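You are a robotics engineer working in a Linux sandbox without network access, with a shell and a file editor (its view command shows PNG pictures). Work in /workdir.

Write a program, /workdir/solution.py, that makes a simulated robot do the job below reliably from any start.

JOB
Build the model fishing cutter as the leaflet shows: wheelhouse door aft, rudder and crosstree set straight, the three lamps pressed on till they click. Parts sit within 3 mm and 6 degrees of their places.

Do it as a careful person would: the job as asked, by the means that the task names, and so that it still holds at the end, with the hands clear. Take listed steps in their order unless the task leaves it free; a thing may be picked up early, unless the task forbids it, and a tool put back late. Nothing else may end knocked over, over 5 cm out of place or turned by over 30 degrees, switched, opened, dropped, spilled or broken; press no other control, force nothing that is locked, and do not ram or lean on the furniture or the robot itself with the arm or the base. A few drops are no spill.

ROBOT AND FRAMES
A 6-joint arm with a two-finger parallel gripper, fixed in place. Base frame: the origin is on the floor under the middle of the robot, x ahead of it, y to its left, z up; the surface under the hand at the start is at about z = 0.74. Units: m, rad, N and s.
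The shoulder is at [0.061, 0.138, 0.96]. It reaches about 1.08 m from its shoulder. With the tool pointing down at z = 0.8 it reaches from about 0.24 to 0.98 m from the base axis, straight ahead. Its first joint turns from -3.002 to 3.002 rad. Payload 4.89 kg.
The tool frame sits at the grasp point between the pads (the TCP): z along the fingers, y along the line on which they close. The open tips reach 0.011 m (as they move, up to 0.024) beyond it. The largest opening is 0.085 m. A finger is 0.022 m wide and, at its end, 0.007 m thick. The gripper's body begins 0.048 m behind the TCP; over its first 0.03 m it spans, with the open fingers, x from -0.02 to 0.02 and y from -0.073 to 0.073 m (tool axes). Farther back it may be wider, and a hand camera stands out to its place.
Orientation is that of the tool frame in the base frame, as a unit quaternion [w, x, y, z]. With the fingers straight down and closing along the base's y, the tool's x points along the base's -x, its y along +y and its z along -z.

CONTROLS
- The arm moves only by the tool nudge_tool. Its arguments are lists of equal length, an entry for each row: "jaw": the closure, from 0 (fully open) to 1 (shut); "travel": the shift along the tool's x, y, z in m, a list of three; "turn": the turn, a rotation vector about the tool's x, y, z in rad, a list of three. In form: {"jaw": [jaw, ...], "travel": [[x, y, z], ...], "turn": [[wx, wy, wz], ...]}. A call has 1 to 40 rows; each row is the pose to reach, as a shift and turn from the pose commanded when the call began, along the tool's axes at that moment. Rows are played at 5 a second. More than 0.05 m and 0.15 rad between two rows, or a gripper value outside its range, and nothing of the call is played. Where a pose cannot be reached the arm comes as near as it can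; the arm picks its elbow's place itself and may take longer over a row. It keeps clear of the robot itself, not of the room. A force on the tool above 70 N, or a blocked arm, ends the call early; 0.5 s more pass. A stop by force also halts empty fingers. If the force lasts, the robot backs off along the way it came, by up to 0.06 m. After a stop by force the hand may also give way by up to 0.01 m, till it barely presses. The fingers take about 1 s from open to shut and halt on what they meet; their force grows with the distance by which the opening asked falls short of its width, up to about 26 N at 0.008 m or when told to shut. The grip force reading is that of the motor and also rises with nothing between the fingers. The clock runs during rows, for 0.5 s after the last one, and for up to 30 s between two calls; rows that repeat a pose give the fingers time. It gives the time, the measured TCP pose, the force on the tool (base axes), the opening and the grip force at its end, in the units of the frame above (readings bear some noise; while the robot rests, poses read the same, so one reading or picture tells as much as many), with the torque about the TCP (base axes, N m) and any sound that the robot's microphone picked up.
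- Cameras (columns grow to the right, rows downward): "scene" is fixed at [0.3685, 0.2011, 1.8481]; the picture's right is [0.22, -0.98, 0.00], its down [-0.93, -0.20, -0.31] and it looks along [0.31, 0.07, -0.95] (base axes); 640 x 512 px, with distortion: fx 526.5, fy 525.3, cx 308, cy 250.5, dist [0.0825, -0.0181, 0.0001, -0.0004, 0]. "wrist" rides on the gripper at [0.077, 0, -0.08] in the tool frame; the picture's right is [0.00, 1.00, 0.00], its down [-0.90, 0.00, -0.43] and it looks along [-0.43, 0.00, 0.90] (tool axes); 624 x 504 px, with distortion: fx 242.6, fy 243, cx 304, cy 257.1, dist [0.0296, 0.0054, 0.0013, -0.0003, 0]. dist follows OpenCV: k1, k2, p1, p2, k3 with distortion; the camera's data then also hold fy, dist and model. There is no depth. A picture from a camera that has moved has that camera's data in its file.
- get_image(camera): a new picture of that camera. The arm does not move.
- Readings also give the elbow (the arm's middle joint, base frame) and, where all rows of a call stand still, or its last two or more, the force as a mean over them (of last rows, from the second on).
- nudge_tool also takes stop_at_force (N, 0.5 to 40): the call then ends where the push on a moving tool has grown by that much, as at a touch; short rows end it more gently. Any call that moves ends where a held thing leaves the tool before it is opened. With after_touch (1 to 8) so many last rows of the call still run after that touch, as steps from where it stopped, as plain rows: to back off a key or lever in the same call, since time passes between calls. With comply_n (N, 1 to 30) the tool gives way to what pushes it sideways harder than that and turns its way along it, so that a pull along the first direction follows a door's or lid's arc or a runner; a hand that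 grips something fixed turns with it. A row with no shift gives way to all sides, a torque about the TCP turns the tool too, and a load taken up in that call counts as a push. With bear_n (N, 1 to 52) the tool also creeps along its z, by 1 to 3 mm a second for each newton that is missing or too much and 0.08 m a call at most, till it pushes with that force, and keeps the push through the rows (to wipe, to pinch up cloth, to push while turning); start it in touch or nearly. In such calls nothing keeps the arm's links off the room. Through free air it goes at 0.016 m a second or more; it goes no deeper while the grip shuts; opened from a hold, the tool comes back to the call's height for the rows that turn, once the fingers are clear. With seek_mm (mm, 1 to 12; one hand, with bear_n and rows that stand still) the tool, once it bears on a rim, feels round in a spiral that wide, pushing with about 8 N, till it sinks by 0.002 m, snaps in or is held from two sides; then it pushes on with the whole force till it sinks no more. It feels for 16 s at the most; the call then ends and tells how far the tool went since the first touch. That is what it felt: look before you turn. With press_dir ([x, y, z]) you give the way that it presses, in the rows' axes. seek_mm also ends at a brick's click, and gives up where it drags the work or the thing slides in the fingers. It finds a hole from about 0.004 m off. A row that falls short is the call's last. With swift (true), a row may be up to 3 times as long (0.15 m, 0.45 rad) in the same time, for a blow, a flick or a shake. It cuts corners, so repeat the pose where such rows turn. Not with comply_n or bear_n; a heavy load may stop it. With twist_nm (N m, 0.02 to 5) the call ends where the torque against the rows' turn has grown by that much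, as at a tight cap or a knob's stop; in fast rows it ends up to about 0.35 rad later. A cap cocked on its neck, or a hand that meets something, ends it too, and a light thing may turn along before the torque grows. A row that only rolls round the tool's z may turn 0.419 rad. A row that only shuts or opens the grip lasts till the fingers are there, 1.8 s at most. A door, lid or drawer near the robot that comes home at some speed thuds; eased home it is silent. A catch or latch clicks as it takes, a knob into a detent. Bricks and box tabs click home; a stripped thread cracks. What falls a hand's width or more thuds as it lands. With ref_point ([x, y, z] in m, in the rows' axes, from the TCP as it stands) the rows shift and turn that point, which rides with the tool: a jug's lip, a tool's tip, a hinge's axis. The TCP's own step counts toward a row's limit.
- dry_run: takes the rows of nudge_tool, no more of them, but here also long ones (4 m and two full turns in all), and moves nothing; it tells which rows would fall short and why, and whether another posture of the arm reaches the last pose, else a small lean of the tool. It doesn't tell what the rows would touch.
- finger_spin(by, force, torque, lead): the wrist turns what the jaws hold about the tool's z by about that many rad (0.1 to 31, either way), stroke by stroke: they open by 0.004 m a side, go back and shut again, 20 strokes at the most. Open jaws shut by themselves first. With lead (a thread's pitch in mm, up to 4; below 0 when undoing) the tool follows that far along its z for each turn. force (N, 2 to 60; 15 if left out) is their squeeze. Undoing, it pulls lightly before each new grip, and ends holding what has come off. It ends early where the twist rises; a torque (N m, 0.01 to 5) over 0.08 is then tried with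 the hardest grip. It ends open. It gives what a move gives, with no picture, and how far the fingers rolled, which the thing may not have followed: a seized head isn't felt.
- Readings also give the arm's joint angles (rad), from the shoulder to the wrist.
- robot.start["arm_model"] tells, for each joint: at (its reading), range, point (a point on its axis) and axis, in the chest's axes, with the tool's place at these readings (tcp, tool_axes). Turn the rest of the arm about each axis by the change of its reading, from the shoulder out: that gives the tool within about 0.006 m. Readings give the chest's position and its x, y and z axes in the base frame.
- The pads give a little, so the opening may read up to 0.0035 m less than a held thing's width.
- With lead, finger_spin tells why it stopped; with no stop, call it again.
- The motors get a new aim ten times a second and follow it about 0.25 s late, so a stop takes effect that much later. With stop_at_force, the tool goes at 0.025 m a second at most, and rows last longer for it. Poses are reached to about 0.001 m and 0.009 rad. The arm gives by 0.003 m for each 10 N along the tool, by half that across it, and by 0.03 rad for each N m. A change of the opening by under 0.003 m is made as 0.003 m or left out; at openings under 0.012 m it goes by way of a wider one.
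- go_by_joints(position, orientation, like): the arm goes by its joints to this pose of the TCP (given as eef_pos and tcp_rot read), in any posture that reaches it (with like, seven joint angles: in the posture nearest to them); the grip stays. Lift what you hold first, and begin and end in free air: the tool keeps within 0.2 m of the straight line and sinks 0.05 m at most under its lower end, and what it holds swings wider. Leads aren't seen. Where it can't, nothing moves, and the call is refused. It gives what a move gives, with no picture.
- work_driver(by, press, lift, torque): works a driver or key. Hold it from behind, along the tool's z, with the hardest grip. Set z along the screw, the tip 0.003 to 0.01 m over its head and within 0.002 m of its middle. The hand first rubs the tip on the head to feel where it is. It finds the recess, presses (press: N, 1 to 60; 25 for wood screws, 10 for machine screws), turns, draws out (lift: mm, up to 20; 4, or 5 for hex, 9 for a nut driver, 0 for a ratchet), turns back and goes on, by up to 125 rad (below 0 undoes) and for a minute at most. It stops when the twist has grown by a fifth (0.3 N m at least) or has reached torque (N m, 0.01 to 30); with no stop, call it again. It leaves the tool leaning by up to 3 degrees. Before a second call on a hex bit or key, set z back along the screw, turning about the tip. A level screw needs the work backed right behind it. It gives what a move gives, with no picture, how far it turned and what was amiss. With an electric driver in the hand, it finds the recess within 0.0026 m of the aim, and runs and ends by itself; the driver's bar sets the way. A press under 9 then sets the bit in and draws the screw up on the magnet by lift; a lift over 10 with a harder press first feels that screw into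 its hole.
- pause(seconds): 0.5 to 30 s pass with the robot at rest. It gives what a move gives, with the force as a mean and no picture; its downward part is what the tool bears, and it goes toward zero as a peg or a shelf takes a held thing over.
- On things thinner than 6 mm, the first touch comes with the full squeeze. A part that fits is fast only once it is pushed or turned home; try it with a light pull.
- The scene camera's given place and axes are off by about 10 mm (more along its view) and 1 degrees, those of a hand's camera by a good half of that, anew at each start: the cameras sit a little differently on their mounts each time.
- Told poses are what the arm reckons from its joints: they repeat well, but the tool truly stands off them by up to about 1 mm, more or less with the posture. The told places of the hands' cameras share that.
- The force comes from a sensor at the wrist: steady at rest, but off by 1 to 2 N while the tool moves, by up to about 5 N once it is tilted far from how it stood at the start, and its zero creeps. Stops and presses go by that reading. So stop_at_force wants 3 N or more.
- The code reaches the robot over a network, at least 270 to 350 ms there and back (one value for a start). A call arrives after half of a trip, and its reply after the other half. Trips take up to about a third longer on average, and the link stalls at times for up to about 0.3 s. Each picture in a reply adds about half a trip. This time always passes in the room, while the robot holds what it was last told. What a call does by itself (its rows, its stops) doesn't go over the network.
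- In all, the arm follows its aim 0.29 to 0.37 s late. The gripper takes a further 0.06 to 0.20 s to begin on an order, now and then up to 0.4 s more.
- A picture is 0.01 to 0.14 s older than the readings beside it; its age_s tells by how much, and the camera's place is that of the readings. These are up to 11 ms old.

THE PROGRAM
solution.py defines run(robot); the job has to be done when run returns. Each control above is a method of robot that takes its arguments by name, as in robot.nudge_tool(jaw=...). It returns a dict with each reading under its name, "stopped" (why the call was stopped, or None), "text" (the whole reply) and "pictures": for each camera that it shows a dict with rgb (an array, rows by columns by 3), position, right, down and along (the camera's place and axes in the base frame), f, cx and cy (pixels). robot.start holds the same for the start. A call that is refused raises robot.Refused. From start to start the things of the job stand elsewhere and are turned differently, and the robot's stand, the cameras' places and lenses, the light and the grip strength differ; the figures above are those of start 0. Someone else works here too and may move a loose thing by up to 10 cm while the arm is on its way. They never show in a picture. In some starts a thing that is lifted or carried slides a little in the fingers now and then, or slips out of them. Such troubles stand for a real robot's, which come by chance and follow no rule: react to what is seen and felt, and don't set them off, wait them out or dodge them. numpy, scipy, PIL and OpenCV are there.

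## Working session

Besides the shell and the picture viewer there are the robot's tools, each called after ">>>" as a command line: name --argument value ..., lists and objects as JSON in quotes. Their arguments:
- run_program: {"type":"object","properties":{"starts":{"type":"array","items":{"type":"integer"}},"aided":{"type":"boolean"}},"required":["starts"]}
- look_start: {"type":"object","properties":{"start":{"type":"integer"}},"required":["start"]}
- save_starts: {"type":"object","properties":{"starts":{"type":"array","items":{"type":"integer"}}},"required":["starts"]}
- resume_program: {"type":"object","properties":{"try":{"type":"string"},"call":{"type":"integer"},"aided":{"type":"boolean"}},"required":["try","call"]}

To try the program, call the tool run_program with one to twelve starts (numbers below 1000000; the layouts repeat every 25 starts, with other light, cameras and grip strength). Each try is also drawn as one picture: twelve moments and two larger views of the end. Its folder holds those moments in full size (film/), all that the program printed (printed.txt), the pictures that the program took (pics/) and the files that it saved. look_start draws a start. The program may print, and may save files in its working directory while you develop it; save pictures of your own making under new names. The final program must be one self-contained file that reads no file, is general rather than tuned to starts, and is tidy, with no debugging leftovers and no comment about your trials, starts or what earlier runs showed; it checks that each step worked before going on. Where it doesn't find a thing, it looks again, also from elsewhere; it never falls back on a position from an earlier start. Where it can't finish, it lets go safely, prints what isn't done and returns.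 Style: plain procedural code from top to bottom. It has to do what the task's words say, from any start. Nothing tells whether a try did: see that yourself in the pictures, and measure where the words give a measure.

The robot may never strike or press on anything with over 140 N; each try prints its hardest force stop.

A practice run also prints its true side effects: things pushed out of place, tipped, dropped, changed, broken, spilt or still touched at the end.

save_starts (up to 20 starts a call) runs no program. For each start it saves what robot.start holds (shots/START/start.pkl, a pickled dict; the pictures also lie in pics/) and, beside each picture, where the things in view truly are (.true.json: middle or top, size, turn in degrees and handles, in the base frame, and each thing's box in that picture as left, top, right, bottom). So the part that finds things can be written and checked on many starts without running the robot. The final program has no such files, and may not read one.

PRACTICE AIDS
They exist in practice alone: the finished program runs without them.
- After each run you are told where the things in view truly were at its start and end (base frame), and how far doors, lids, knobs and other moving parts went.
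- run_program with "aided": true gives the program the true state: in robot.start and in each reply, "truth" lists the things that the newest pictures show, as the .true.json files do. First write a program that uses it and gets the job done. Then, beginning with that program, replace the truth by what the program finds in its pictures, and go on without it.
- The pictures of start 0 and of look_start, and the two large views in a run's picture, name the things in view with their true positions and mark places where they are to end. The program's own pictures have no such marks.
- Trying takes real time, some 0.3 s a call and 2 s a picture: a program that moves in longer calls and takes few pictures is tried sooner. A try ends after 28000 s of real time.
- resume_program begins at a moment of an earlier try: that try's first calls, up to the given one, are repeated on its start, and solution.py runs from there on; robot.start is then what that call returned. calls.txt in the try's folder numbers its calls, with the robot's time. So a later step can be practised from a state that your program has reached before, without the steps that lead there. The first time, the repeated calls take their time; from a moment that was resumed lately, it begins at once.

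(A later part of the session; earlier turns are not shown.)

```bash
cd /workdir/dev; cat p0_head.py p1_models.py p2_see.py
```

```text
"""Builds the model fishing cutter. Lengths are in mm, angles in rad, poses are 4 x 4 matrices."""
import functools
import itertools

import cv2
import numpy as np
from scipy.interpolate import CubicSpline
from scipy.spatial import ConvexHull, KDTree
from scipy.spatial.transform import Rotation

# ---------------------------------------------------------------- poses


def pose(shift=(0, 0, 0), turn=(0, 0, 0)):
    T = np.eye(4)
    T[:3, :3] = cv2.Rodrigues(np.array(turn, float))[0]
    T[:3, 3] = shift
    return T


def inverse(T):
    return np.linalg.inv(T)


def carry(T, points):
    return np.asarray(points, float) @ T[:3, :3].T + T[:3, 3]


def turn_of(T):
    return Rotation.from_matrix(T[:3, :3]).as_rotvec()


def heading(T):
    return np.arctan2(T[1, 0], T[0, 0])


def wrap(angle):
    return (angle + np.pi) % (2 * np.pi) - np.pi


def length(v):
    return np.linalg.norm(v, axis=-1)


def unit(v):
    return v / (length(v)[..., None] + 1e-12)


def shifted(T, by):
    return pose(by) @ T


# ---------------------------------------------------------------- shapes made of convex solids

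FACES = 14
VAGUE = (np.nan, np.nan, np.nan)


def edge(a, b, radius=0.0):
    """Samples along a line: point, direction, and the radius of the tube whose outline they mark."""
    a, b = np.array(a, float), np.array(b, float)
    n = int(np.clip(length(b - a) / 1.5, 1, 24))
    points = a + (b - a) * (np.arange(n)[:, None] + 0.5) / n
    return np.c_[points, np.tile(unit(b - a), (n, 1)), np.full(n, radius)]


def circle(x, y, z, r, radius=0.0):
    a = np.linspace(0, 2 * np.pi, int(np.clip(5 * r, 16, 40)), endpoint=False)
    return np.c_[x + r * np.cos(a), y + r * np.sin(a), z + 0 * a, -np.sin(a), np.cos(a), 0 * a, radius + 0 * a]


def solid(corners, colour, edges=None):
    corners = np.array(corners, float)
    hull = ConvexHull(corners)
    planes = hull.equations[np.unique(hull.equations.round(3), axis=0, return_index=True)[1]]
    if colour is VAGUE:
        edges = []
    if edges is None:
        on = np.abs(corners @ planes[:, :3].T + planes[:, 3]) < 1e-3
        pairs = itertools.combinations(range(len(corners)), 2)
        edges = [edge(corners[i], corners[j]) for i, j in pairs if np.sum(on[i] & on[j]) > 1]
    planes = np.vstack([planes, np.tile([0, 0, 0, -1e3], (FACES - len(planes), 1))])
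    return dict(corners=corners, planes=planes, colour=colour, edges=np.vstack([np.zeros((0, 7))] + edges),
                triangles=corners[hull.simplices])


def block(x0, x1, y0, y1, z0, z1, colour):
    return solid(list(itertools.product((x0, x1), (y0, y1), (z0, z1))), colour)


def slab(x, half_x, half_y, z0, z1, colour):
    return block(x - half_x, x + half_x, -half_y, half_y, z0, z1, colour)


def plate(outline, half_y, colour):
    return solid([(x, y, z) for x, z in outline for y in (-half_y, half_y)], colour)


def rod(x, y, r, z0, z1, colour):
    a = np.arange(12) * np.pi / 6
    corners = [(x + r * np.cos(t), y + r * np.sin(t), z) for t in a for z in (z0, z1)]
    edges = [circle(x, y, z1, r)]
    if z1 - z0 > 1:
        edges += [circle(x, y, z0, r), edge((x, y, z0), (x, y, z1), r), edge((x, y, z0), (x, y, z1), -r)]
    return solid(corners, colour, edges)


def cone(r, z0, z1, colour):
    return solid([(r * np.cos(t), r * np.sin(t), z0) for t in np.arange(12) * np.pi / 6] + [(0, 0, z1)], colour, [])


def bore(x, y, r, z, colour=(30, 25, 20)):
    return rod(x, y, r, z - 0.1, z + 0.05, colour)


def tray(x, half_x, half_y, wall, z0, z1, colour):
    return [block(x - half_x, x - half_x + wall, -half_y, half_y, z0, z1, colour),
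            block(x + half_x - wall, x + half_x, -half_y, half_y, z0, z1, colour),
            block(x - half_x, x + half_x, -half_y, wall - half_y, z0, z1, colour),
            block(x - half_x, x + half_x, half_y - wall, half_y, z0, z1, colour)]


def shape(solids):
    low = np.array([s["corners"].min(0) for s in solids])
    high = np.array([s["corners"].max(0) for s in solids])
    return dict(solids=solids, planes=np.array([s["planes"] for s in solids]),
                corners=np.vstack([s["corners"] for s in solids]), edges=np.vstack([s["edges"] for s in solids]),
                colours=np.array([s["colour"] for s in solids], float),
                middles=(low + high) / 2, radii=length(high - low) / 2,
                middle=(low.min(0) + high.max(0)) / 2, radius=length(high.max(0) - low.min(0)) / 2)


def skin(body):
    """Points all over a shape's surface."""
    if "skin" not in body:
        spacing, points = np.clip(body["radius"] / 30, 3, 12), [body["corners"]]
        for a, b, c in np.vstack([s["triangles"] for s in body["solids"]]):
            n = int(max(length(a - b), length(b - c), length(c - a)) / spacing) + 1
            i, j = np.triu_indices(n + 1)
            points.append((np.outer(i, a) + np.outer(j - i, b) + np.outer(n - j, c)) / n)
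        points = np.vstack(points)
        body["skin"] = points[np.unique((points / spacing).round(), axis=0, return_index=True)[1]]
    return body["skin"]


# ---------------------------------------------------------------- the kit: x forward, y to port, z up from a part's foot

CLOTH = (108, 138, 112)
WHITE, WOOD, TEAK, DECK = (300, 300, 300), (265, 210, 150), (235, 180, 95), (215, 171, 116)
BRASS, RED, ORANGE, GLASS = (235, 195, 70), (275, 105, 85), (250, 168, 85), (195, 220, 228)
BLACK, GREY, IRON, SKY = (12, 10, 8), (80, 74, 62), (85, 88, 88), (182, 245, 285)
RAIL = [(-182.7, 0, 91.2), (-176, 21.6, 90.5), (-155, 41.3, 89.6), (-110, 57.3, 88.3), (-50, 62.9, 87), (10, 63.2, 87),
        (70, 59.1, 88.8), (120, 47.3, 92.2), (165, 26.4, 96.4), (194, 1.0, 100.9)]


def hull_body():
    mirrored = [(x, -y, z) for x, y, z in RAIL[:0:-1]] + RAIL
    spline = CubicSpline(np.arange(len(mirrored)), mirrored)
    t = np.linspace(0, len(mirrored) - 1, 55)
    outer = spline(t)
    inner = outer + 3.5 * unit(np.cross(spline(t, 1), (0, 0, 1)))
    solids = []
    for i in range(len(t) - 1):
        top, along = np.array([outer[i], outer[i + 1], inner[i], inner[i + 1]]), unit(spline(t[i], 1))
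        marks = [edge(p - along, p + along) for p in (outer[i], inner[i])]
        solids.append(solid(np.vstack([top, top * (0.98, 0.98, 0) + (0, 0, 81)]), WHITE, marks))
    side = outer[len(t) // 2:]
    for a, b in zip(side[:-3:3], side[3::3]):
        rim = np.array([(p[0] * 0.98, s * p[1] * 0.98, 82) for p in (a, b) for s in (1, -1)])
        solids.append(solid(np.vstack([rim, rim - (0, 0, 1)]), DECK, []))
        solids.append(solid(np.vstack([rim - (0, 0, 0.5), rim * (0.95, 0.8, 0.4)]), VAGUE))
    solids += [slab(0, 132, 52, 0, 10, VAGUE), slab(0, 80, 36, 10, 40, VAGUE), block(-188, 172, -4, 4, 16, 70, VAGUE),
               block(186, 200, -4, 4, 60, 108, VAGUE), block(-186, -177, -4, 4, 60, 94, VAGUE)]
    return solids + tray(5.5, 24.1, 27.1, 4.3, 82, 93.8, WHITE) + tray(55.5, 14, 24, 3, 82, 88.7, (204, 157, 100)) + [
        slab(5.5, 19.8, 22.8, 82, 82.5, (53, 43, 34)),
        rod(95.5, 0, 10.6, 82, 103.8, WHITE), bore(95.5, 0, 6, 103.8, GREY),
        slab(-154.5, 8.1, 8.1, 82, 103.8, WHITE), slab(-154.5, 4.25, 4.25, 103.7, 103.85, GREY),
        rod(139.5, 0, 4, 82, 96.5, WOOD), rod(-193.3, 0, 6.6, 48.5, 76, BRASS), bore(-193.3, 0, 3.2, 76),
        rod(-101.5, 16, 3, 82, 161.5, WOOD), rod(-101.5, -16, 3, 82, 161.5, WOOD)]


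def deck_seams():
    ends = [(-172, 180), (-172, 172), (-168, 160), (-160, 145), (-148, 125), (-128, 100)]
    return [block(*ends[abs(k)], 8.87 * k - 1.15, 8.87 * k + 1.15, 81.9, 82.03, (134, 101, 64)) for k in range(-5, 6)]


def lamp(colour):
    return shape([rod(0, 0, 7, 0.1, 10.4, BRASS), rod(0, 0, 7.3, 10.4, 21.2, colour), cone(7.3, 21.2, 23.7, colour),
                  bore(0, 0, 3.4, 0.1, (75, 35, 5))])


def lifebuoy():
    solids = []
    for i in range(12):
        ends = [pose(turn=(0, 0, (i + k) * np.pi / 6)) for k in (-0.5, 0.5)]
        section = [(11.9 + 5.4 * np.cos(a), 0, 5 + 5 * np.sin(a)) for a in np.arange(8) * np.pi / 4]
        a, b = (carry(T, (12, 0, 5)) for T in ends)
        marks = [edge(a, b, 5.7), edge(a, b, -5.7), edge(*(carry(ends[0], (r, 0, 9.7)) for r in (9.5, 13.5)))]
        solids.append(solid(np.vstack([carry(T, section) for T in ends]), WHITE if i % 3 == 0 else RED, marks))
    return shape(solids)


def dowel_holes(x, z, colour):
    return [bore(x, y, 3.5, z, colour) for y in (-16, 16)]


def leaflet():
    return shape([plate([(1, 2.5), (3.5, 3.2), (-45, 87.3), (-48, 86.3)], 210, (315, 308, 302)),
                  plate([(-45, 87.3), (-48, 86.3), (-148, 265), (-153, 262)], 210, VAGUE),
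                  plate([(-4, 0), (-154, 255), (-186, 0)], 208, VAGUE)])


SHAPES = {
    "camera": shape([slab(0, 5, 5, -5, 5, VAGUE)]),
    "plain hull": shape(hull_body()), "hull": shape(hull_body() + deck_seams()),
    "rack": shape([block(-69.6, 34.6, -194.7, 24, 0, 12, (195, 145, 85)), rod(0, 0, 10.5, 12, 33.6, (180, 135, 65)),
                   block(-8, 8, -65, -49, 12, 33.6, (180, 135, 65)), rod(0, -112.7, 5.5, 12, 26, (180, 135, 65)),
                   rod(0, -169.7, 6.5, 12, 71, (180, 135, 65))]),
    "leaflet": leaflet(),
    "casing": shape([slab(0, 50, 28, 0, 20, WHITE), rod(32, 0, 4, 20, 38.6, WOOD)] + dowel_holes(-20, 20, GREY)),
    "wheelhouse": shape([slab(0, 23.8, 24.7, 0, 40.2, (190, 140, 95)), block(-24.2, -23, -9.2, 9.2, 2.5, 37, WHITE)]
                        + [block(x - 6.2, x + 6.2, -25.1, 25.1, 21.3, 35.8, GLASS) for x in (0, 15)]
                        + [block(23, 24.2, y - 6.2, y + 6.2, 21.3, 35.8, GLASS) for y in (-15.5, 0, 15.5)]
                        + dowel_holes(0, 40.2, (45, 15, 0))),
    "roof": shape([slab(0, 28, 29, 0, 8.5, (175, 180, 192))] + dowel_holes(0, 8.5, BLACK) + dowel_holes(0, 0, BLACK)),
    "funnel": shape([rod(0, 0, 9.85, 0, 28.4, IRON), rod(0, 0, 9.85, 28.4, 38.8, (235, 208, 85)),
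                     rod(0, 0, 9.85, 38.8, 48, IRON), bore(0, 0, 4.35, 48, BLACK)]),
    "hatch": shape([slab(0, 19.3, 22.3, 0, 7.5, VAGUE), slab(0, 25, 28, 7.5, 15.5, (83, 136, 97)), rod(0, 0, 5.5, 15.5, 30.3, WOOD)]),
    "box": shape([slab(0, 10.5, 20.5, 0, 4.3, (190, 115, 45)), slab(0, 14, 24, 4.3, 16, ORANGE), slab(0, 7, 18, 16, 17, VAGUE)]
                 + tray(0, 14, 24, 3.1, 16, 23, ORANGE)),
    "capstan": shape([rod(0, 0, 11.7, 0.2, 16, IRON), rod(0, 0, 11.9, 16, 25, (130, 137, 143)), bore(0, 0, 4.2, 25, BLACK)]),
    "crosstree": shape([slab(0, 7.1, 34, 0, 8.7, WHITE), bore(0, 0, 3.8, 8.7, GREY), bore(0, 0, 3.8, 0, GREY)]),
    "lifebuoy": lifebuoy(),
    "red lamp": lamp((262, 88, 70)), "green lamp": lamp((65, 210, 108)), "yellow lamp": lamp((292, 264, 118)),
    "main mast": shape([rod(0, 0, 5.6, 0, 105.4, TEAK), rod(0, 0, 3.5, 105.4, 139.4, (330, 330, 330))]),
    "mizzen mast": shape([slab(0, 4, 4, 0, 22, TEAK), rod(0, 0, 5.8, 22, 119.3, TEAK), rod(0, 0, 2.9, 119.3, 135.5, TEAK),
                          plate([(-5, 48.2), (-66.6, 54.3), (-5, 114.2)], 0.8, (245, 145, 98)),
                          plate([(-5, 44.8), (-69.4, 50.6), (-69.4, 54.6), (-5, 48.8)], 2, WOOD)]),
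    "flag": shape([rod(0, 0, 7, 0, 30.7, WOOD), block(-42.5, -6.5, -1, 1, 4, 31, RED),
                   block(-42.7, -6.5, -1.2, 1.2, 15, 20.1, WHITE), block(-22.2, -17.6, -1.25, 1.25, 3.7, 31.3, WHITE)]),
    "rudder": shape([block(-26.3, 4.5, -5.8, 5.8, 0, 19.3, SKY), rod(0, 0, 2.8, -22, 0, VAGUE),
                     plate([(-9.6, 0), (-26.3, 0), (-45.8, -26), (-45.8, -54.3), (-9.6, -54.3)], 3, (140, 80, 55))]),
}


def turns(n, height=None):
    """The poses that look alike: n turns about z and, with a height, the same upside down."""
    alike = [pose(turn=(0, 0, 2 * np.pi * k / n)) for k in range(n)]
    return alike + ([T @ pose((0, 0, height), (np.pi, 0, 0)) for T in alike] if height else [])


ALIKE = {kind: turns(1) for kind in SHAPES}
ALIKE.update({kind: turns(24) for kind in ("funnel", "capstan", "main mast", "red lamp", "green lamp", "yellow lamp")})
ALIKE.update(roof=turns(2, 8.5), hatch=turns(2), box=turns(2), crosstree=turns(2, 8.7), lifebuoy=turns(24, 10))
RACKED = {"main mast": pose((0, 0, 12)), "mizzen mast": pose((0, -57, 12), (0, -0.025, 0)),
          "flag": pose((0, -112.8, 26), (0, -0.044, 0)), "rudder": pose((0, -169.7, 71), (0, -0.045, 0))}

# The leaflet's order: part, what carries it, its place on that, and how far it slides onto its pin or into its socket.
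STEPS = [("casing", "hull", (-81.5, 0, 82), 80), ("rudder", "hull", (-193.3, 0, 76), 24),
         ("wheelhouse", "hull", (-101.5, 0, 102), 60), ("funnel", "casing", (32, 0, 20), 20),
         ("roof", "hull", (-101.5, 0, 142.2), 20),
         ("green lamp", "hull", (-101.5, -16, 151.8), 10), ("red lamp", "hull", (-101.5, 16, 151.8), 10),
         ("hatch", "hull", (5.5, 0, 86.3), 7.5), ("box", "hull", (55.5, 0, 84.4), 4.3), ("capstan", "hull", (139.5, 0, 82), 16),
         ("upper box", "box", (0, 0, 18.7), 4.3), ("lifebuoy", "hatch", (0, 0, 16.5), 14.5),
         ("mizzen mast", "hull", (-154.5, 0, 82), 22), ("main mast", "hull", (95.5, 0, 82), 22),
         ("flag", "mizzen mast", (0, 0, 119.3), 16.5), ("crosstree", "hull", (95.5, 0, 187), 35),
         ("yellow lamp", "hull", (95.5, 0, 211.3), 10.5)]

# ---------------------------------------------------------------- what a camera should see

SHADOW = 20
CHANCE = np.random.default_rng(0)
state = {}


def thing(kind, at, on=None):
    """on is what the pose is given in: None for the base frame, "hand", or another thing."""
    return dict(kind=kind, shape=SHAPES[kind], pose=at, on=on, lost=False, fell=False, clicked=False, nudged=0, doubt=0.0)


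def is_lost(item):
    return item["lost"] or isinstance(item["on"], dict) and is_lost(item["on"])


def known():
    return [item for item in state["kit"].values() if not is_lost(item)]


def riders(item):
    above = [other for other in state["kit"].values() if other["on"] is item]
    return above + [rider for other in above for rider in riders(other)]


def all_but(*items):
    return [other for other in known() if not any(other is item for item in items)]


def where(item, view=None):
    if item["on"] is None:
        return item["pose"]
    if isinstance(item["on"], str):
        return (view or state)["hand"] @ item["pose"]
    return where(item["on"], view) @ item["pose"]


def pixels(view, points):
    p = carry(inverse(where(view["camera"], view)), points)
    depth = np.maximum(p[..., 2], 1.0)
    x, y = np.clip(p[..., 0] / depth, -3, 3), np.clip(p[..., 1] / depth, -3, 3)
    (k1, k2, p1, p2, k3), r = view["dist"], x * x + y * y
    gain = 1 + r * (k1 + r * (k2 + r * k3))
    u = x * gain + 2 * p1 * x * y + p2 * (r + 2 * x * x)
    v = y * gain + p1 * (r + 2 * y * y) + 2 * p2 * x * y
    uv = np.stack([u, v], -1) * np.diag(view["lens"])[:2] + view["lens"][:2, 2]
    return np.where((p[..., 2:] > 10) & (r[..., None] < 4), uv, -1e3)


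def rays(view, uv):
    flat = cv2.undistortPoints(np.array(uv, float).reshape(-1, 1, 2), view["lens"], view["dist"]).reshape(-1, 2)
    return unit(np.c_[flat, np.ones(len(flat))] @ where(view["camera"], view)[:3, :3].T)


def eye(view):
    return where(view["camera"], view)[:3, 3]


def at_height(view, uv, z):
    d = rays(view, uv)
    return eye(view) + d * ((z - eye(view)[2]) / np.minimum(d[:, 2], -0.05))[:, None]


def in_picture(view, uv, border=2):
    h, w = view["rgb"].shape[:2]
    return np.all((uv > border) & (uv < (w - 1 - border, h - 1 - border)), axis=-1)


def colour_at(view, uv):
    flat = np.asarray(uv, np.float32).reshape(-1, 2)
    rows = np.resize(flat, (len(flat) // 1000 + 1, 1000, 2))
    found = cv2.remap(view["rgb"], rows, None, cv2.INTER_LINEAR, borderMode=cv2.BORDER_REPLICATE)
    return found.reshape(-1, 3)[:len(flat)].reshape(np.shape(uv)[:-1] + (3,))


def cast(view, directions, things):
    """Distance, colour and index of the thing (-1 for the table) that each ray from the camera meets."""
    origin = eye(view)
    depth = (state["table"] - 1.5 - origin[2]) / np.minimum(directions[:, 2], -1e-3)
    colour = np.tile(np.array(CLOTH, float), (len(directions), 1))
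    owner = np.full(len(directions), -1)
    for k, item in enumerate(things):
        body, T = item["shape"], where(item, view)
        to = carry(T, body["middle"]) - origin
        near = np.flatnonzero((directions @ to) ** 2 > to @ to - body["radius"] ** 2)
        if not len(near):
            continue
        o, d = (origin - T[:3, 3]) @ T[:3, :3], directions[near] @ T[:3, :3]
        to = body["middles"] - o
        ray, part = np.nonzero((d @ to.T) ** 2 > np.sum(to * to, 1) - body["radii"] ** 2)
        normals = body["planes"][:, :, :3]
        slope = (normals[part] @ d[ray, :, None])[:, :, 0] + 1e-12
        t = -(normals @ o + body["planes"][:, :, 3])[part] / slope
        entries = np.where(slope < 0, t, -np.inf)
        face, enter = entries.argmax(1), entries.max(1)
        hit = np.flatnonzero((enter < np.where(slope > 0, t, np.inf).min(1)) & (enter > 0) & (enter < depth[near[ray]]))
        hit = hit[np.argsort(-enter[hit])]
        upward = normals[part[hit], face[hit]] @ T[2, :3]
        seen = near[ray[hit]]
        depth[seen], owner[seen] = enter[hit], k
        lit = body["colours"][part[hit]]
        colour[seen] = np.maximum(lit - ((25 + 0.33 * lit.mean(1)) * (1 - np.maximum(upward, -0.3)))[:, None], 0)
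    return depth, colour, owner


def outline(view, item, things):
    """The item's edges that should show: own coordinates, normal in the picture, step in colour across."""
    T, samples = where(item, view), item["shape"]["edges"]
    points, along = carry(T, samples[:, :3]), samples[:, 3:6] @ T[:3, :3].T
    across = np.cross(along, unit(points - eye(view)))
    points = points + unit(across) * samples[:, 6:]
    index = np.flatnonzero(in_picture(view, pixels(view, points), 4) & (length(across) > 0.15))
    points, along, sight = points[index], along[index], points[index] - eye(view)
    side = unit(across[index]) * length(sight)[:, None] / view["lens"][0, 0]
    depth, colour, owner = cast(view, unit(np.vstack([sight, sight - side, sight + side])), things + view["fingers"])
    colour[owner < 0] -= SHADOW
    n = len(index)
    step = colour[2 * n:] - colour[n:2 * n]
    good = (depth[:n] > length(sight) - 1.5) & (np.nan_to_num(length(step)) > 18)
    uv = pixels(view, points)
    normal = unit(pixels(view, points + along * 0.1) - uv)[:, ::-1] * (1, -1)
    normal *= np.sign(np.sum(normal * (pixels(view, points + side) - uv), 1))[:, None]
    return dict(points=carry(inverse(T), points[good]), uv=uv[good], normal=normal[good], step=step[good], index=index[good])


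def edge_strength(view, uv, normal, step):
    change = colour_at(view, uv + normal) - colour_at(view, uv - normal)
    wanted = np.sum(change * unit(step), -1)
    other_hue = np.std(change - wanted[..., None] * unit(step), -1)
    return (wanted - 0.6 * other_hue) / (0.45 * length(step) + 20)


def snap(view, edges, reach):
    """How far along its normal each edge really lies in the picture, and how clear it is there."""
    offsets = np.arange(-reach - 1, reach + 1.01, 0.5)
    normal = edges["normal"][:, None]
    strength = edge_strength(view, edges["uv"][:, None] + normal * offsets[:, None], normal, edges["step"][:, None])
    before, here, after = strength[:, :-2], strength[:, 1:-1], strength[:, 2:]
    peaks = np.where((here >= before) & (here > after), np.minimum(here, 1.2), 0) * np.exp(-0.5 * (offsets[1:-1] / reach) ** 2)
    rows, best = np.arange(len(peaks)), peaks.argmax(1)
    a, b, c = before[rows, best], here[rows, best], after[rows, best]
    offset = offsets[best + 1] + np.clip(0.25 * (a - c) / np.minimum(a - 2 * b + c, -1e-6), -0.5, 0.5)
    return offset, np.where((peaks[rows, best] > 0) & (b > 0.12), np.minimum(b, 1.0), 0)


def displaced(T, about, step):
    middle = carry(T, about)
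    return pose(middle + step[:3], step[3:]) @ shifted(T, -middle)


def fit(views, shown, free, reaches=(5, 3, 2, 1.5)):
    """Moves the free things, each given with six standard deviations in the axes of what it is on, till the edges
    of the shown things lie on those in the views. Returns the share of each shown thing's edges that was found."""
    first, things = [item["pose"] for item, _ in free], all_but(*shown) + shown
    spread = np.array([s for _, s in free], float).ravel()
    used, x = np.flatnonzero(spread), np.zeros(np.count_nonzero(spread))

    def settle(values):
        full = np.zeros(len(spread))
        full[used] = values * spread[used]
        for (item, _), T, step in zip(free, first, full.reshape(-1, 6)):
            item["pose"] = displaced(T, item["shape"]["middle"], step)

    def misses(values):
        settle(values)
        return np.concatenate([np.sum((pixels(v, carry(where(item, v), e["points"])) - e["uv"]) * e["normal"], 1) - offset
                               for v, item, e, offset, _ in matches])

    for reach in reaches:
        matches = []
        for view, item in itertools.product(views, shown):
            edges = outline(view, item, things)
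            matches.append((view, item, edges) + snap(view, edges, reach))
        trust = np.concatenate([m[4] for m in matches])
        miss = misses(x)
        slopes = np.array([(misses(x + 1e-3 * e) - miss) / 1e-3 for e in np.eye(len(x))]).reshape(len(x), -1).T
        step = np.zeros(len(x))
        for scale in (reach / 2, reach / 3, reach / 4, reach / 4):
            weight = trust / (1 + ((miss + slopes @ step) / scale) ** 2) / scale ** 2 / 4
            weighted = slopes.T * weight
            step = -np.linalg.solve(weighted @ slopes + np.eye(len(x)), weighted @ miss + x)
        x = x + step
    found = (np.abs(misses(x)) < 1.0) & (trust > 0)
    owner = np.concatenate([np.full(len(m[3]), i % len(shown)) for i, m in enumerate(matches)])
    return [found[owner == i].sum() / max(np.sum(owner == i), 20) for i in range(len(shown))]



def refit(views, item, spread, tries, reaches=(8, 5, 3, 2, 1.5)):
    """Fits the item from its present pose and from others round it, and keeps the best."""
    first, best = item["pose"], (-1, None)
    for k in range(tries):
        item["pose"] = displaced(first, item["shape"]["middle"], CHANCE.normal(size=6) * spread * (k > 0))
        share = fit(views, [item], [(item, spread)], reaches)[0]
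        best = max(best, (share, item["pose"]), key=lambda b: b[0])
    item["pose"] = best[1]
    return best[0]


def best_views(views, item, count):
    """Those of the views that show the item largest."""
    others, sizes = all_but(item, *riders(item)), []
    for view in views:
        points = carry(where(item, view), CHANCE.permutation(item["shape"]["edges"])[:80, :3])
        distance = length(points - eye(view))
        free = cast(view, unit(points - eye(view)), others + view["fingers"])[0] > distance - 3
        share = np.mean(free & in_picture(view, pixels(view, points)))
        sizes.append(share / distance.mean() * (share > 0.35))
    return [views[i] for i in np.argsort(sizes)[::-1][:count] if sizes[i]]
```

```bash
cd /workdir/dev; cat p3_arm.py p5_find.py
```

```text
# ---------------------------------------------------------------- the arm: reach, room and motion

FULL_WIDTH, STRETCH, ROLL = 85.2, 803.0, 2.88
UP = np.array([0.0, 0.0, 1.0])
CAMERA_MOUNT = pose((77, 0, -80), (0, -0.4444, 0)) @ pose(turn=(0, 0, np.pi / 2))
MOUNT_PLAY = (8, 6, 12, 0.012, 0.012, 0.012)


class Mishap(Exception):
    """A move did not do what it should: the step is begun anew."""


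class GiveUp(Exception):
    """The job can't be finished."""


def tip_reach(width):
    return np.sqrt(58 ** 2 - (width / 2 - 5.5) ** 2) - 33.6


def finger_solids(width, margin=0.0):
    tip, half, solids = tip_reach(width), width / 2, []
    crank = 0.58 - np.arcsin((half - 5.5) / 58)
    out, back = 40 + 31.7 * np.cos(crank), 84 - 31.7 * np.sin(crank)
    for outline_yz, half_x in (
            ([(half, tip), (half + 7, tip), (half + 7, tip - 38), (half, tip - 38)], 11),
            ([(half + 7, tip - 8), (half + 12.5, tip - 11), (half + 14, tip - 42), (half + 7, tip - 42)], 8),
            ([(half + 1.5, tip - 38), (half + 14, tip - 38), (half + 14, tip - 48), (22, -78), (7, -78), (7, -72)], 19.5),
            ([(half + 7, tip - 36), (half + 20, tip - 36), (half + 33, tip - 46), (out, 5 - back), (out - 2, -9 - back),
              (30, -93), (25, -70)], 13.5)):
        grown = outline_yz + margin * np.sign(outline_yz - np.mean(outline_yz, 0))
        for side in (1, -1):
            solids.append(solid([(x, side * y, z) for y, z in grown for x in (-half_x - margin, half_x + margin)], VAGUE))
    return solids + [block(-20, 20, -37, 37, -78, -48, VAGUE)]


@functools.lru_cache(None)
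def hand_shape(width):
    return shape(finger_solids(width) + [rod(0, 0, 44, -200, -78, VAGUE), block(30, 100, -26, 26, -118, -70, VAGUE),
                                         block(-61, -30, -20, 20, -135, -76, VAGUE)])


def hand_with(width, item=None, hold=None):
    """The hand's shape, with a box round the item where hold is that item's pose in the hand."""
    if item is None:
        return hand_shape(round(width))
    corners = item["shape"]["corners"]
    box = list(itertools.product(*zip(corners.min(0), corners.max(0))))
    return shape(hand_shape(round(width))["solids"] + [solid(carry(hold, box), VAGUE)])


def posture(T):
    """The arm's joints for a hand pose, how far it is stretched, and the roll of its last joint."""
    wrist = T[:3, 3] - 242 * T[:3, 2] - state["shoulder"]
    swing = np.arctan2(wrist[1], wrist[0]) - np.arcsin(min(134 / length(wrist[:2]), 1))
    side = np.array([-np.sin(swing), np.cos(swing), 0])
    out = unit(np.cross(T[:3, 2], side))
    reach = wrist - 100 * out - 134 * side
    stretch = length(reach)
    along = (425 ** 2 - 392 ** 2 + stretch ** 2) / (2 * stretch)
    elbow = unit(reach) * along + np.cross(unit(reach), side) * np.sqrt(max(425 ** 2 - along ** 2, 0))
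    joints = state["shoulder"] + np.array([138 * side, elbow + 138 * side, elbow, reach, reach + 134 * side, wrist])
    return joints, stretch, np.arctan2(np.cross(T[:3, 0], out) @ T[:3, 2], -out @ T[:3, 0])


def reachable(T):
    _, stretch, roll = posture(T)
    return 230 < stretch < STRETCH and abs(roll) < ROLL and T[2, 2] < -0.4


def hand_at(point, pointing, roll):
    """The hand pose with its fingers along pointing and the last joint at roll."""
    T, z = pose(point), unit(np.array(pointing, float))
    y = unit(np.cross(z, (1, 0, 0)))
    T[:3, :3] = np.column_stack([np.cross(y, z), y, z])
    return T @ pose(turn=(0, 0, roll - posture(T)[2]))


def drawn_in(T):
    """The same pose, moved toward the robot as far as it takes to be in reach."""
    roll = posture(T)[2]
    while posture(T)[1] > STRETCH - 1:
        T = hand_at(T[:3, 3] - 4 * unit((T[:3, 3] - state["shoulder"]) * (1, 1, 0)), T[:3, 2], roll)
    return T


def obstacles(*without):
    return np.vstack([np.zeros((0, 3))] + [carry(where(t), skin(t["shape"])) for t in all_but(state["held"], *without)])


def clearance(T, body, points):
    """The least gap, up to 30 mm, from the hand and the arm to the points."""
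    local = carry(inverse(T), points)
    local = local[np.all((local > body["corners"].min(0) - 30) & (local < body["corners"].max(0) + 30), axis=1)]
    planes = body["planes"].reshape(-1, 4)
    gap = (local @ planes[:, :3].T + planes[:, 3]).reshape(len(local), len(body["planes"]), FACES).max(2).min(initial=30)
    joints = posture(T)[0]
    high = points[points[:, 2] > joints[:, 2].min() - 100]
    for a, b in zip(joints, joints[1:]):
        nearest = a + np.outer(np.clip((high - a) @ (b - a) / ((b - a) @ (b - a)), 0, 1), b - a)
        gap = min(gap, length(high - nearest).min(initial=999) - 68)
    return gap


def over_table(T, body):
    return carry(T, body["corners"])[:, 2].min() - state["table"]


def note(reply):
    w, x, y, z = reply["tcp_rot"]
    state["read"] = pose(np.array(reply["eef_pos"]) * 1000, Rotation.from_quat([x, y, z, w]).as_rotvec())
    state["hand"] = shifted(state["read"], state["offset"])
    state["width"] = reply["width"] * 1000
    state["sounds"] += str(reply.get("heard") or "")


def play(poses, **options):
    """Takes the hand through the poses. Returns whether it was stopped on the way."""
    while poses:
        rows = [inverse(state["hand"]) @ T for T in poses[:40]]
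        rows = list(itertools.takewhile(lambda row: length(turn_of(row)) < 2.2, rows))
        reply = state["robot"].nudge_tool(jaw=[state["jaw"]] * len(rows), travel=[(row[:3, 3] / 1000).tolist() for row in rows],
                                          turn=[turn_of(row).tolist() for row in rows], **options)
        note(reply)
        log_play(reply, poses[len(rows) - 1], len(rows), options)  # DEV
        item = state["held"]
        if item and state["width"] < state["grip"] - 4:
            item.update(pose=where(item), on=None, lost=True, fell=True)
            state["held"] = None
            raise Mishap(f"the {item['kind']} slipped out")
        if reply["stopped"]:
            return True
        poses = poses[len(rows):]
    return False


def straight(start, end, step=40.0):
    change = inverse(start) @ end
    n = int(max(length(change[:3, 3]) / step, length(turn_of(change)) / 0.11)) + 1
    return [start @ pose(change[:3, 3] * (i + 1) / n, turn_of(change) * (i + 1) / n) for i in range(n)]


def slide(end, step=40.0, **options):
    return play(straight(state["hand"], end, step) + [end], **options)


def set_width(width):
    state["jaw"] = float(np.clip(1 - width / FULL_WIDTH, 0, 1))
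    play([state["hand"]] * 4)


def route(start, end, height):
    """Up to the height, round the robot and down again."""
    ends = []
    for T in (start, end):
        x, y, z = T[:3, 3] - state["shoulder"] * (1, 1, 0)
        bearing = np.arctan2(y, x)
        ends.append(np.r_[bearing, np.hypot(x, y), z, T[:3, 2] @ pose(turn=(0, 0, bearing))[:3, :3], posture(T)[2]])
    corners = [ends[0]] + [np.r_[e[:2], max(e[2], height), e[3:]] for e in ends] + [ends[1]]
    poses = [start]
    for a, b in zip(corners, corners[1:]):
        change = np.abs(b - a)
        n = int(max(length(change[:3] * (max(a[1], b[1]), 1, 1)) / 42, (change[0] + length(change[3:6]) + change[6]) / 0.13) + 0.999)
        for v in np.linspace(a, b, n + 1)[1:]:
            swing = pose(state["shoulder"] * (1, 1, 0), (0, 0, v[0]))
            poses += straight(poses[-1], drawn_in(hand_at(carry(swing, (v[1], 0, v[2])), swing[:3, :3] @ v[3:6], v[6])), 46)
    return poses[1:] + straight(poses[-1], end)


def go(end, width=None):
    """Takes the hand to a pose by the lowest route that is clear, with care where it is tight. Returns whether it got there."""
    held, start, points = state["held"], state["hand"], obstacles()
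    body = hand_with(max(state["width"], width or 0), held, held and held["pose"])

    def room(T):
        return min(clearance(T, body, points), over_table(T, body) - 35)

    tight = [(T[:3, 3], min(room(T) - 2, 20)) for T in (start, end)]
    best = (-np.inf, None)
    for height in min(start[2, 3], end[2, 3]) + np.arange(0, 330, 30):
        poses = route(start, end, height)
        spare = min(room(T) - min([20] + [gap for at, gap in tight if length((T[:3, 3] - at)[:2]) < 12]) for T in poses)
        best = max(best, (spare, poses), key=lambda b: b[0])
        if spare >= 0:
            break
    if width is not None:
        state["jaw"] = float(np.clip(1 - width / FULL_WIDTH, 0, 1))
    log("  go", end[:3, 3].round(), "height", round(height), "spare", round(best[0], 1), [round(g) for _, g in tight])  # DEV
    for near, poses in itertools.groupby(best[1] + [end], lambda T: clearance(T, body, points) < 10):
        if play(list(poses), **(dict(stop_at_force=12) if near else {})):
            return False
    miss = inverse(end) @ state["hand"]
    return length(miss[:3, 3]) < 6 and length(turn_of(miss)) < 0.06


def make_view(picture, camera=None, gain=1):
    told = pose(np.array(picture["position"]) * 1000)
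    told[:3, :3] = Rotation.from_matrix(np.column_stack([picture[k] for k in ("right", "down", "along")])).as_matrix()
    lens = np.array([[picture["f"], 0, picture["cx"]], [0, picture.get("fy", picture["f"]), picture["cy"]], [0, 0, 1]])
    return dict(rgb=np.float32(picture["rgb"]) * gain, lens=lens, dist=np.array(picture.get("dist", np.zeros(5)), float),
                camera=camera or thing("camera", told), hand=told @ inverse(CAMERA_MOUNT), fingers=[])


def balance(views):
    """Scales the views' colours so that the cloth has its usual one, and returns the gain."""
    some = np.vstack([view["rgb"][::3, ::3].reshape(-1, 3) for view in views])
    green = some[(some[:, 1] > 1.06 * some[:, 0]) & (some[:, 1] > 1.06 * some[:, 2]) & (some[:, 1] > 45)]
    gain = np.float32(CLOTH / np.median(green, 0)) if len(green) > 300 else 1
    for view in views:
        view["rgb"] *= gain
    return gain


def look():
    picture = state["robot"].get_image(camera="wrist")["pictures"]["wrist"]
    view = make_view(picture, state["camera"], state["gain"])
    view["fingers"] = [dict(shape=shape(finger_solids(state["width"], 0.8)), pose=np.eye(4), on="hand")]
    state["offset"] = view["hand"][:3, 3] - state["read"][:3, 3]
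    state["hand"] = shifted(state["read"], state["offset"])
    keep(view, picture)  # DEV
    return view

# ---------------------------------------------------------------- finding things by their colours

FLAT = np.array([1, 1, 0, 0, 0, 1])
SEEN, FOUND = 0.42, 0.55


def outline_table(views):
    spots = [np.zeros((0, 2))]
    for view in views:
        rgb = cv2.blur(view["rgb"], (3, 3))
        green = (rgb[..., 1] > 1.12 * rgb[..., 0]) & (rgb[..., 1] > 1.1 * rgb[..., 2]) & (rgb[..., 1] > 50)
        _, label, stats, _ = cv2.connectedComponentsWithStats(cv2.erode(green.astype(np.uint8), np.ones((3, 3))))
        uv = np.argwhere((label > 0) & (stats[label, 4] > 2500))[::5, ::-1]
        if len(uv):
            spots.append(at_height(view, uv, state["table"])[:, :2])
    if len(spots) == 1:
        raise GiveUp("the table does not show")
    state["corners"] = cv2.boxPoints(cv2.minAreaRect(np.float32(np.vstack(spots)))).astype(float)
    state["sides"] = ConvexHull(state["corners"]).equations


def inside_table(spots):
    return -(np.asarray(spots)[..., :2] @ state["sides"][:, :2].T + state["sides"][:, 2]).max(-1)


def table_grid(spacing):
    spans = (np.arange(low, high, spacing) for low, high in zip(state["corners"].min(0), state["corners"].max(0)))
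    spots = np.stack(np.meshgrid(*spans), -1).reshape(-1, 2)
    return spots[inside_table(spots) > 0]


def tones(rgb):
    """Brightness and two colour differences: shade changes mainly the first."""
    return np.asarray(rgb, np.float32) @ np.float32([[1 / 3, 1, 0], [1 / 3, -1, -1], [1 / 3, 0, 1]])


def misfit(seen, wanted):
    bright, red, blue = np.moveaxis(seen - wanted, -1, 0)
    bright = bright - np.clip(bright, -50 - 0.4 * wanted[..., 0], 50)
    tolerance = 13 + 0.22 * np.hypot(wanted[..., 1], wanted[..., 2])
    return 1 - np.exp(-(bright / 30) ** 2 - (red ** 2 + blue ** 2) / tolerance ** 2)


def paint(item):
    """Random points on the open surface of the item and of what it carries: place, normal and tone."""
    rows = []
    for part in [item] + riders(item):
        body, T = part["shape"], inverse(where(item)) @ where(part)
        triangles = np.vstack([s["triangles"] for s in body["solids"]])
        owner = np.concatenate([np.full(len(s["triangles"]), k) for k, s in enumerate(body["solids"])])
        normals = np.cross(triangles[:, 1] - triangles[:, 0], triangles[:, 2] - triangles[:, 0])
        area = length(normals) * np.isfinite(body["colours"][owner, 0])
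        pick = CHANCE.choice(len(area), int(area.sum() * 150 / item["shape"]["radius"] ** 2), p=area / area.sum())
        points = np.sum(CHANCE.dirichlet((1, 1, 1), len(pick))[:, :, None] * triangles[pick], 1)
        inside = np.array([s["corners"].mean(0) for s in body["solids"]])[owner[pick]]
        normals = unit(normals[pick]) * np.sign(np.sum(normals[pick] * (points - inside), 1))[:, None]
        free = (body["planes"] @ np.c_[points + 0.02 * normals, np.ones(len(pick))].T).max(1).min(0) > 0
        rows.append(np.c_[carry(T, points), normals @ T[:3, :3].T, tones(body["colours"][owner[pick]])][free])
    return CHANCE.permutation(np.vstack(rows))[:400]


def explain(view):
    """Notes for each pixel how far off the known things lie, and how little it looks like them."""
    h, w = view["rgb"].shape[:2]
    grid = np.stack(np.meshgrid(np.arange(1, w + 1, 3), np.arange(1, h + 1, 3)), -1)
    directions = rays(view, grid)
    depth, colour, owner = cast(view, directions, known() + view["fingers"])
    beyond = (owner < 0) & (inside_table(eye(view) + directions * depth[:, None]) < 5)
    layers = np.float32(np.c_[tones(colour), depth, beyond]).reshape(grid.shape[:2] + (5,)).repeat(3, 0).repeat(3, 1)[:h, :w]
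    view["tones"], view["depth"] = tones(view["rgb"]), layers[..., 3]
    near = [np.roll(layers[..., :3], by, (0, 1)) for by in ((0, 0), (2, 2), (-2, 2), (2, -2), (-2, -2))]
    view["surprise"] = np.where(layers[..., 4], 0.6, np.min([misfit(view["tones"], tone) for tone in near], 0))


def probe(view, points):
    """Whether the view shows each point, and the surprise and the tone there."""
    uv = pixels(view, points)
    shown = in_picture(view, uv)
    u, v = np.moveaxis(np.where(shown[..., None], uv + 0.5, 0).astype(int), -1, 0)
    surprise = view["surprise"][v, u]
    shown &= (view["depth"][v, u] > length(points - eye(view)) - 3) & np.isfinite(surprise)
    return shown, np.where(shown, surprise, 0), view["tones"][v, u]


def likeness(views, samples, poses):
    """For each pose: how much better the part there explains the views than the known things do."""
    points = samples[:, :3] @ poses[:, :3, :3].transpose(0, 2, 1) + poses[:, None, :3, 3]
    normals = samples[:, 3:6] @ poses[:, :3, :3].transpose(0, 2, 1)
    gain = np.zeros(len(poses))
    for view in views:
        some = np.flatnonzero(in_picture(view, pixels(view, points[:, :12])).any(1))
        shown, surprise, tone = probe(view, points[some])
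        sight = eye(view) - points[some]
        weight = shown * np.maximum(np.sum(normals[some] * unit(sight), -1), 0) * 300 / length(sight)
        gain[some] += np.mean(weight * (surprise - misfit(tone, samples[:, 6:])), 1)
    return gain


def climb(views, samples, T, spread):
    """A random search for the likeliest pose near T. Returns its likeness and the pose."""
    about = samples[:, :3].mean(0)
    for scale in (1, 1, 0.7, 0.5, 0.3, 0.2):
        poses = np.array([T] + [displaced(T, about, step) for step in CHANCE.normal(size=(60, 6)) * spread * scale])
        score = likeness(views, samples, poses)
        T = poses[score.argmax()]
    return score.max(), T


@functools.lru_cache(None)
def rests(kind):
    """The ways in which a part can lie on a flat top at height 0, the steadiest first."""
    body, downs = SHAPES[kind], []
    planes, middle = ConvexHull(body["corners"]).equations, skin(body).mean(0)
    heights = -(planes[:, :3] @ middle + planes[:, 3])
    for i in np.argsort(heights):
        steady = np.max(planes[:, :3] @ (middle + planes[i, :3] * heights[i]) + planes[:, 3]) < 1e-3 and heights[i] < 52
        if steady and all(down @ S[:3, :3] @ planes[i, :3] < 0.8 for down in downs for S in ALIKE[kind]):
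            downs.append(planes[i, :3])
    lying = [pose(turn=Rotation.align_vectors([-UP], [down])[0].as_rotvec()) for down in downs]
    return [shifted(T, -UP * carry(T, body["corners"])[:, 2].min()) for T in lying]


def guesses(views, item, ways, on_deck=False):
    """The likeliest poses of the item, resting in one of these ways on the table or the deck, best first."""
    body, samples, found = item["shape"], paint(item), []
    spacing = np.clip(body["radius"] / 5, 5, 30)
    spots, floor, free = table_grid(spacing), state["table"], FLAT
    if on_deck:
        x, y, _ = carry(inverse(state["kit"]["hull"]["pose"]), np.c_[spots, 0 * spots[:, 0]]).T
        spots, floor, free = spots[np.abs(y) < np.interp(x, *np.transpose(RAIL)[:2], -1, -1)], floor + 86, 1
    for rest in ways:
        upper = samples[samples[:, 3:6] @ rest[2, :3] > -0.3]
        middle = carry(rest, upper[upper[:, 3:6] @ rest[2, :3] > 0.3, :3]).mean(0)
        points = np.c_[spots, np.full(len(spots), floor + middle[2])]
        shown, surprise = np.sum([probe(view, points)[:2] for view in views], 0)
        seeds = points[np.argsort(-surprise / (shown + 0.5))[:min(500, np.sum(surprise > 0.3 * shown + 0.1))]]
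        turned = [pose(turn=(0, 0, a)) @ shifted(rest, -middle) for a in np.arange(16) * np.pi / 8]
        poses = np.tile(turned, (len(seeds), 1, 1))
        poses[:, :3, 3] += np.repeat(seeds, len(turned), 0)
        score, middles = likeness(views, upper[:40], poses), poses[:, :3, :3] @ body["middle"] + poses[:, :3, 3]
        for _ in range(4):
            if score.max(initial=0) > 0:
                best = score.argmax()
                found.append(climb(views, samples, poses[best], free * np.r_[[0.6 * spacing] * 3, [0.25] * 3]) + (free,))
                score[length(middles - middles[best]) < body["radius"]] = 0
    return sorted((guess for guess in found if guess[0] > 0.02), key=lambda guess: -guess[0])


def match(views, item, found):
    """Fits the item's edges at each guess, turned every way. Keeps the best pose and returns the share of edges found."""
    body, samples, best = item["shape"], paint(item), (0, 0, item["pose"], None, None)
    slack = max(body["radius"] / 12, 3)
    reaches = (20, 14, 10, 7) * bool(slack > 8) + (5, 3, 2, 1.5)
    for (_, T, free), quarter in itertools.product([guess for guess in found[:6] if guess[0] > 0.4 * found[0][0]], range(4)):
        spread = free * np.r_[[slack] * 3, [0.15] * 3]
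        score, item["pose"] = climb(views, samples, displaced(T, body["middle"], np.r_[0, 0, 0, UP * quarter * np.pi / 2]), spread)
        showing = best_views(views, item, 4)
        if score > 0.45 * found[0][0] and showing:
            share = np.mean(fit(showing, [item] + riders(item), [(item, 1.5 * spread)], reaches))
            log("      ", item["kind"], round(score, 2), round(share, 2), six(item["pose"]))  # DEV
            best = max(best, (share + 0.3 * score / found[0][0], share, item["pose"], showing, spread), key=lambda b: b[0])
    _, share, item["pose"], showing, spread = best
    for _ in range(3):
        if slack > 8 and 0 < share < FOUND + 0.1:
            share = refit(showing, item, 0.7 * spread, 5, reaches)
    return share


def locate(views, item):
    """Looks for a lost thing in the views: first the way it usually lies, then every way and on the deck too."""
    kind, last = item["kind"], item["pose"]
    for view in views:
        explain(view)
    share = 0
    if not item["fell"] and kind not in RACKED:
        share = match(views, item, guesses(views, item, rests(kind)[:1] if "lamp" in kind else [np.eye(4)]))
    if share < FOUND and kind in GRIPS:
        found = guesses(views, item, rests(kind)) + guesses(views, item, rests(kind), on_deck=True)
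        for T in [last] + places_for(item):
            found.append(climb(views, paint(item), T, np.array([3, 3, 6, 0.1, 0.1, 0.2])) + (1,))
        share = match(views, item, sorted((guess for guess in found if guess[0] > 0.02), key=lambda guess: -guess[0]))
    item["lost"] = share < FOUND
    if item["lost"]:
        item["pose"] = last
    log(" locate", kind, round(share, 2), six(item["pose"]))  # DEV


def calibrate(views, guess):
    """Finds the hull's pose and the camera's true seat on the hand from views at several rolls of the hand."""
    hull, camera = thing("plain hull", guess), state["camera"]
    samples = paint(hull)
    for view in views:
        explain(view)
    for along, turn in itertools.product((0, 20, -20), turns(2)):
        camera["pose"] = CAMERA_MOUNT @ pose((0, 0, along))
        seen = [climb([view], samples, guess @ turn, FLAT * (20, 20, 0, 0, 0, 0.1))[1] for view in views]
        slopes = np.vstack([np.c_[np.eye(2), -view["hand"][:2, :2]] for view in views])
        x, y, dx, dy = np.linalg.lstsq(slopes, np.concatenate([T[:2, 3] for T in seen]), rcond=None)[0]
        hull["pose"] = pose((x, y, state["table"]), (0, 0, np.angle(sum(np.exp(1j * heading(T)) for T in seen))))
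        camera["pose"] = shifted(camera["pose"], (dx, dy, 0))
        share = fit(views, [hull], [(camera, MOUNT_PLAY), (hull, (15, 15, 1, 0, 0, 0.1))], (24, 20, 16, 12, 10, 8, 6, 4, 3, 2))[0]
        log("  calibrate", round(share, 2), np.round([dx, dy]))  # DEV
        if share > FOUND:
            return hull["pose"]
    camera["pose"] = CAMERA_MOUNT
    return None
```

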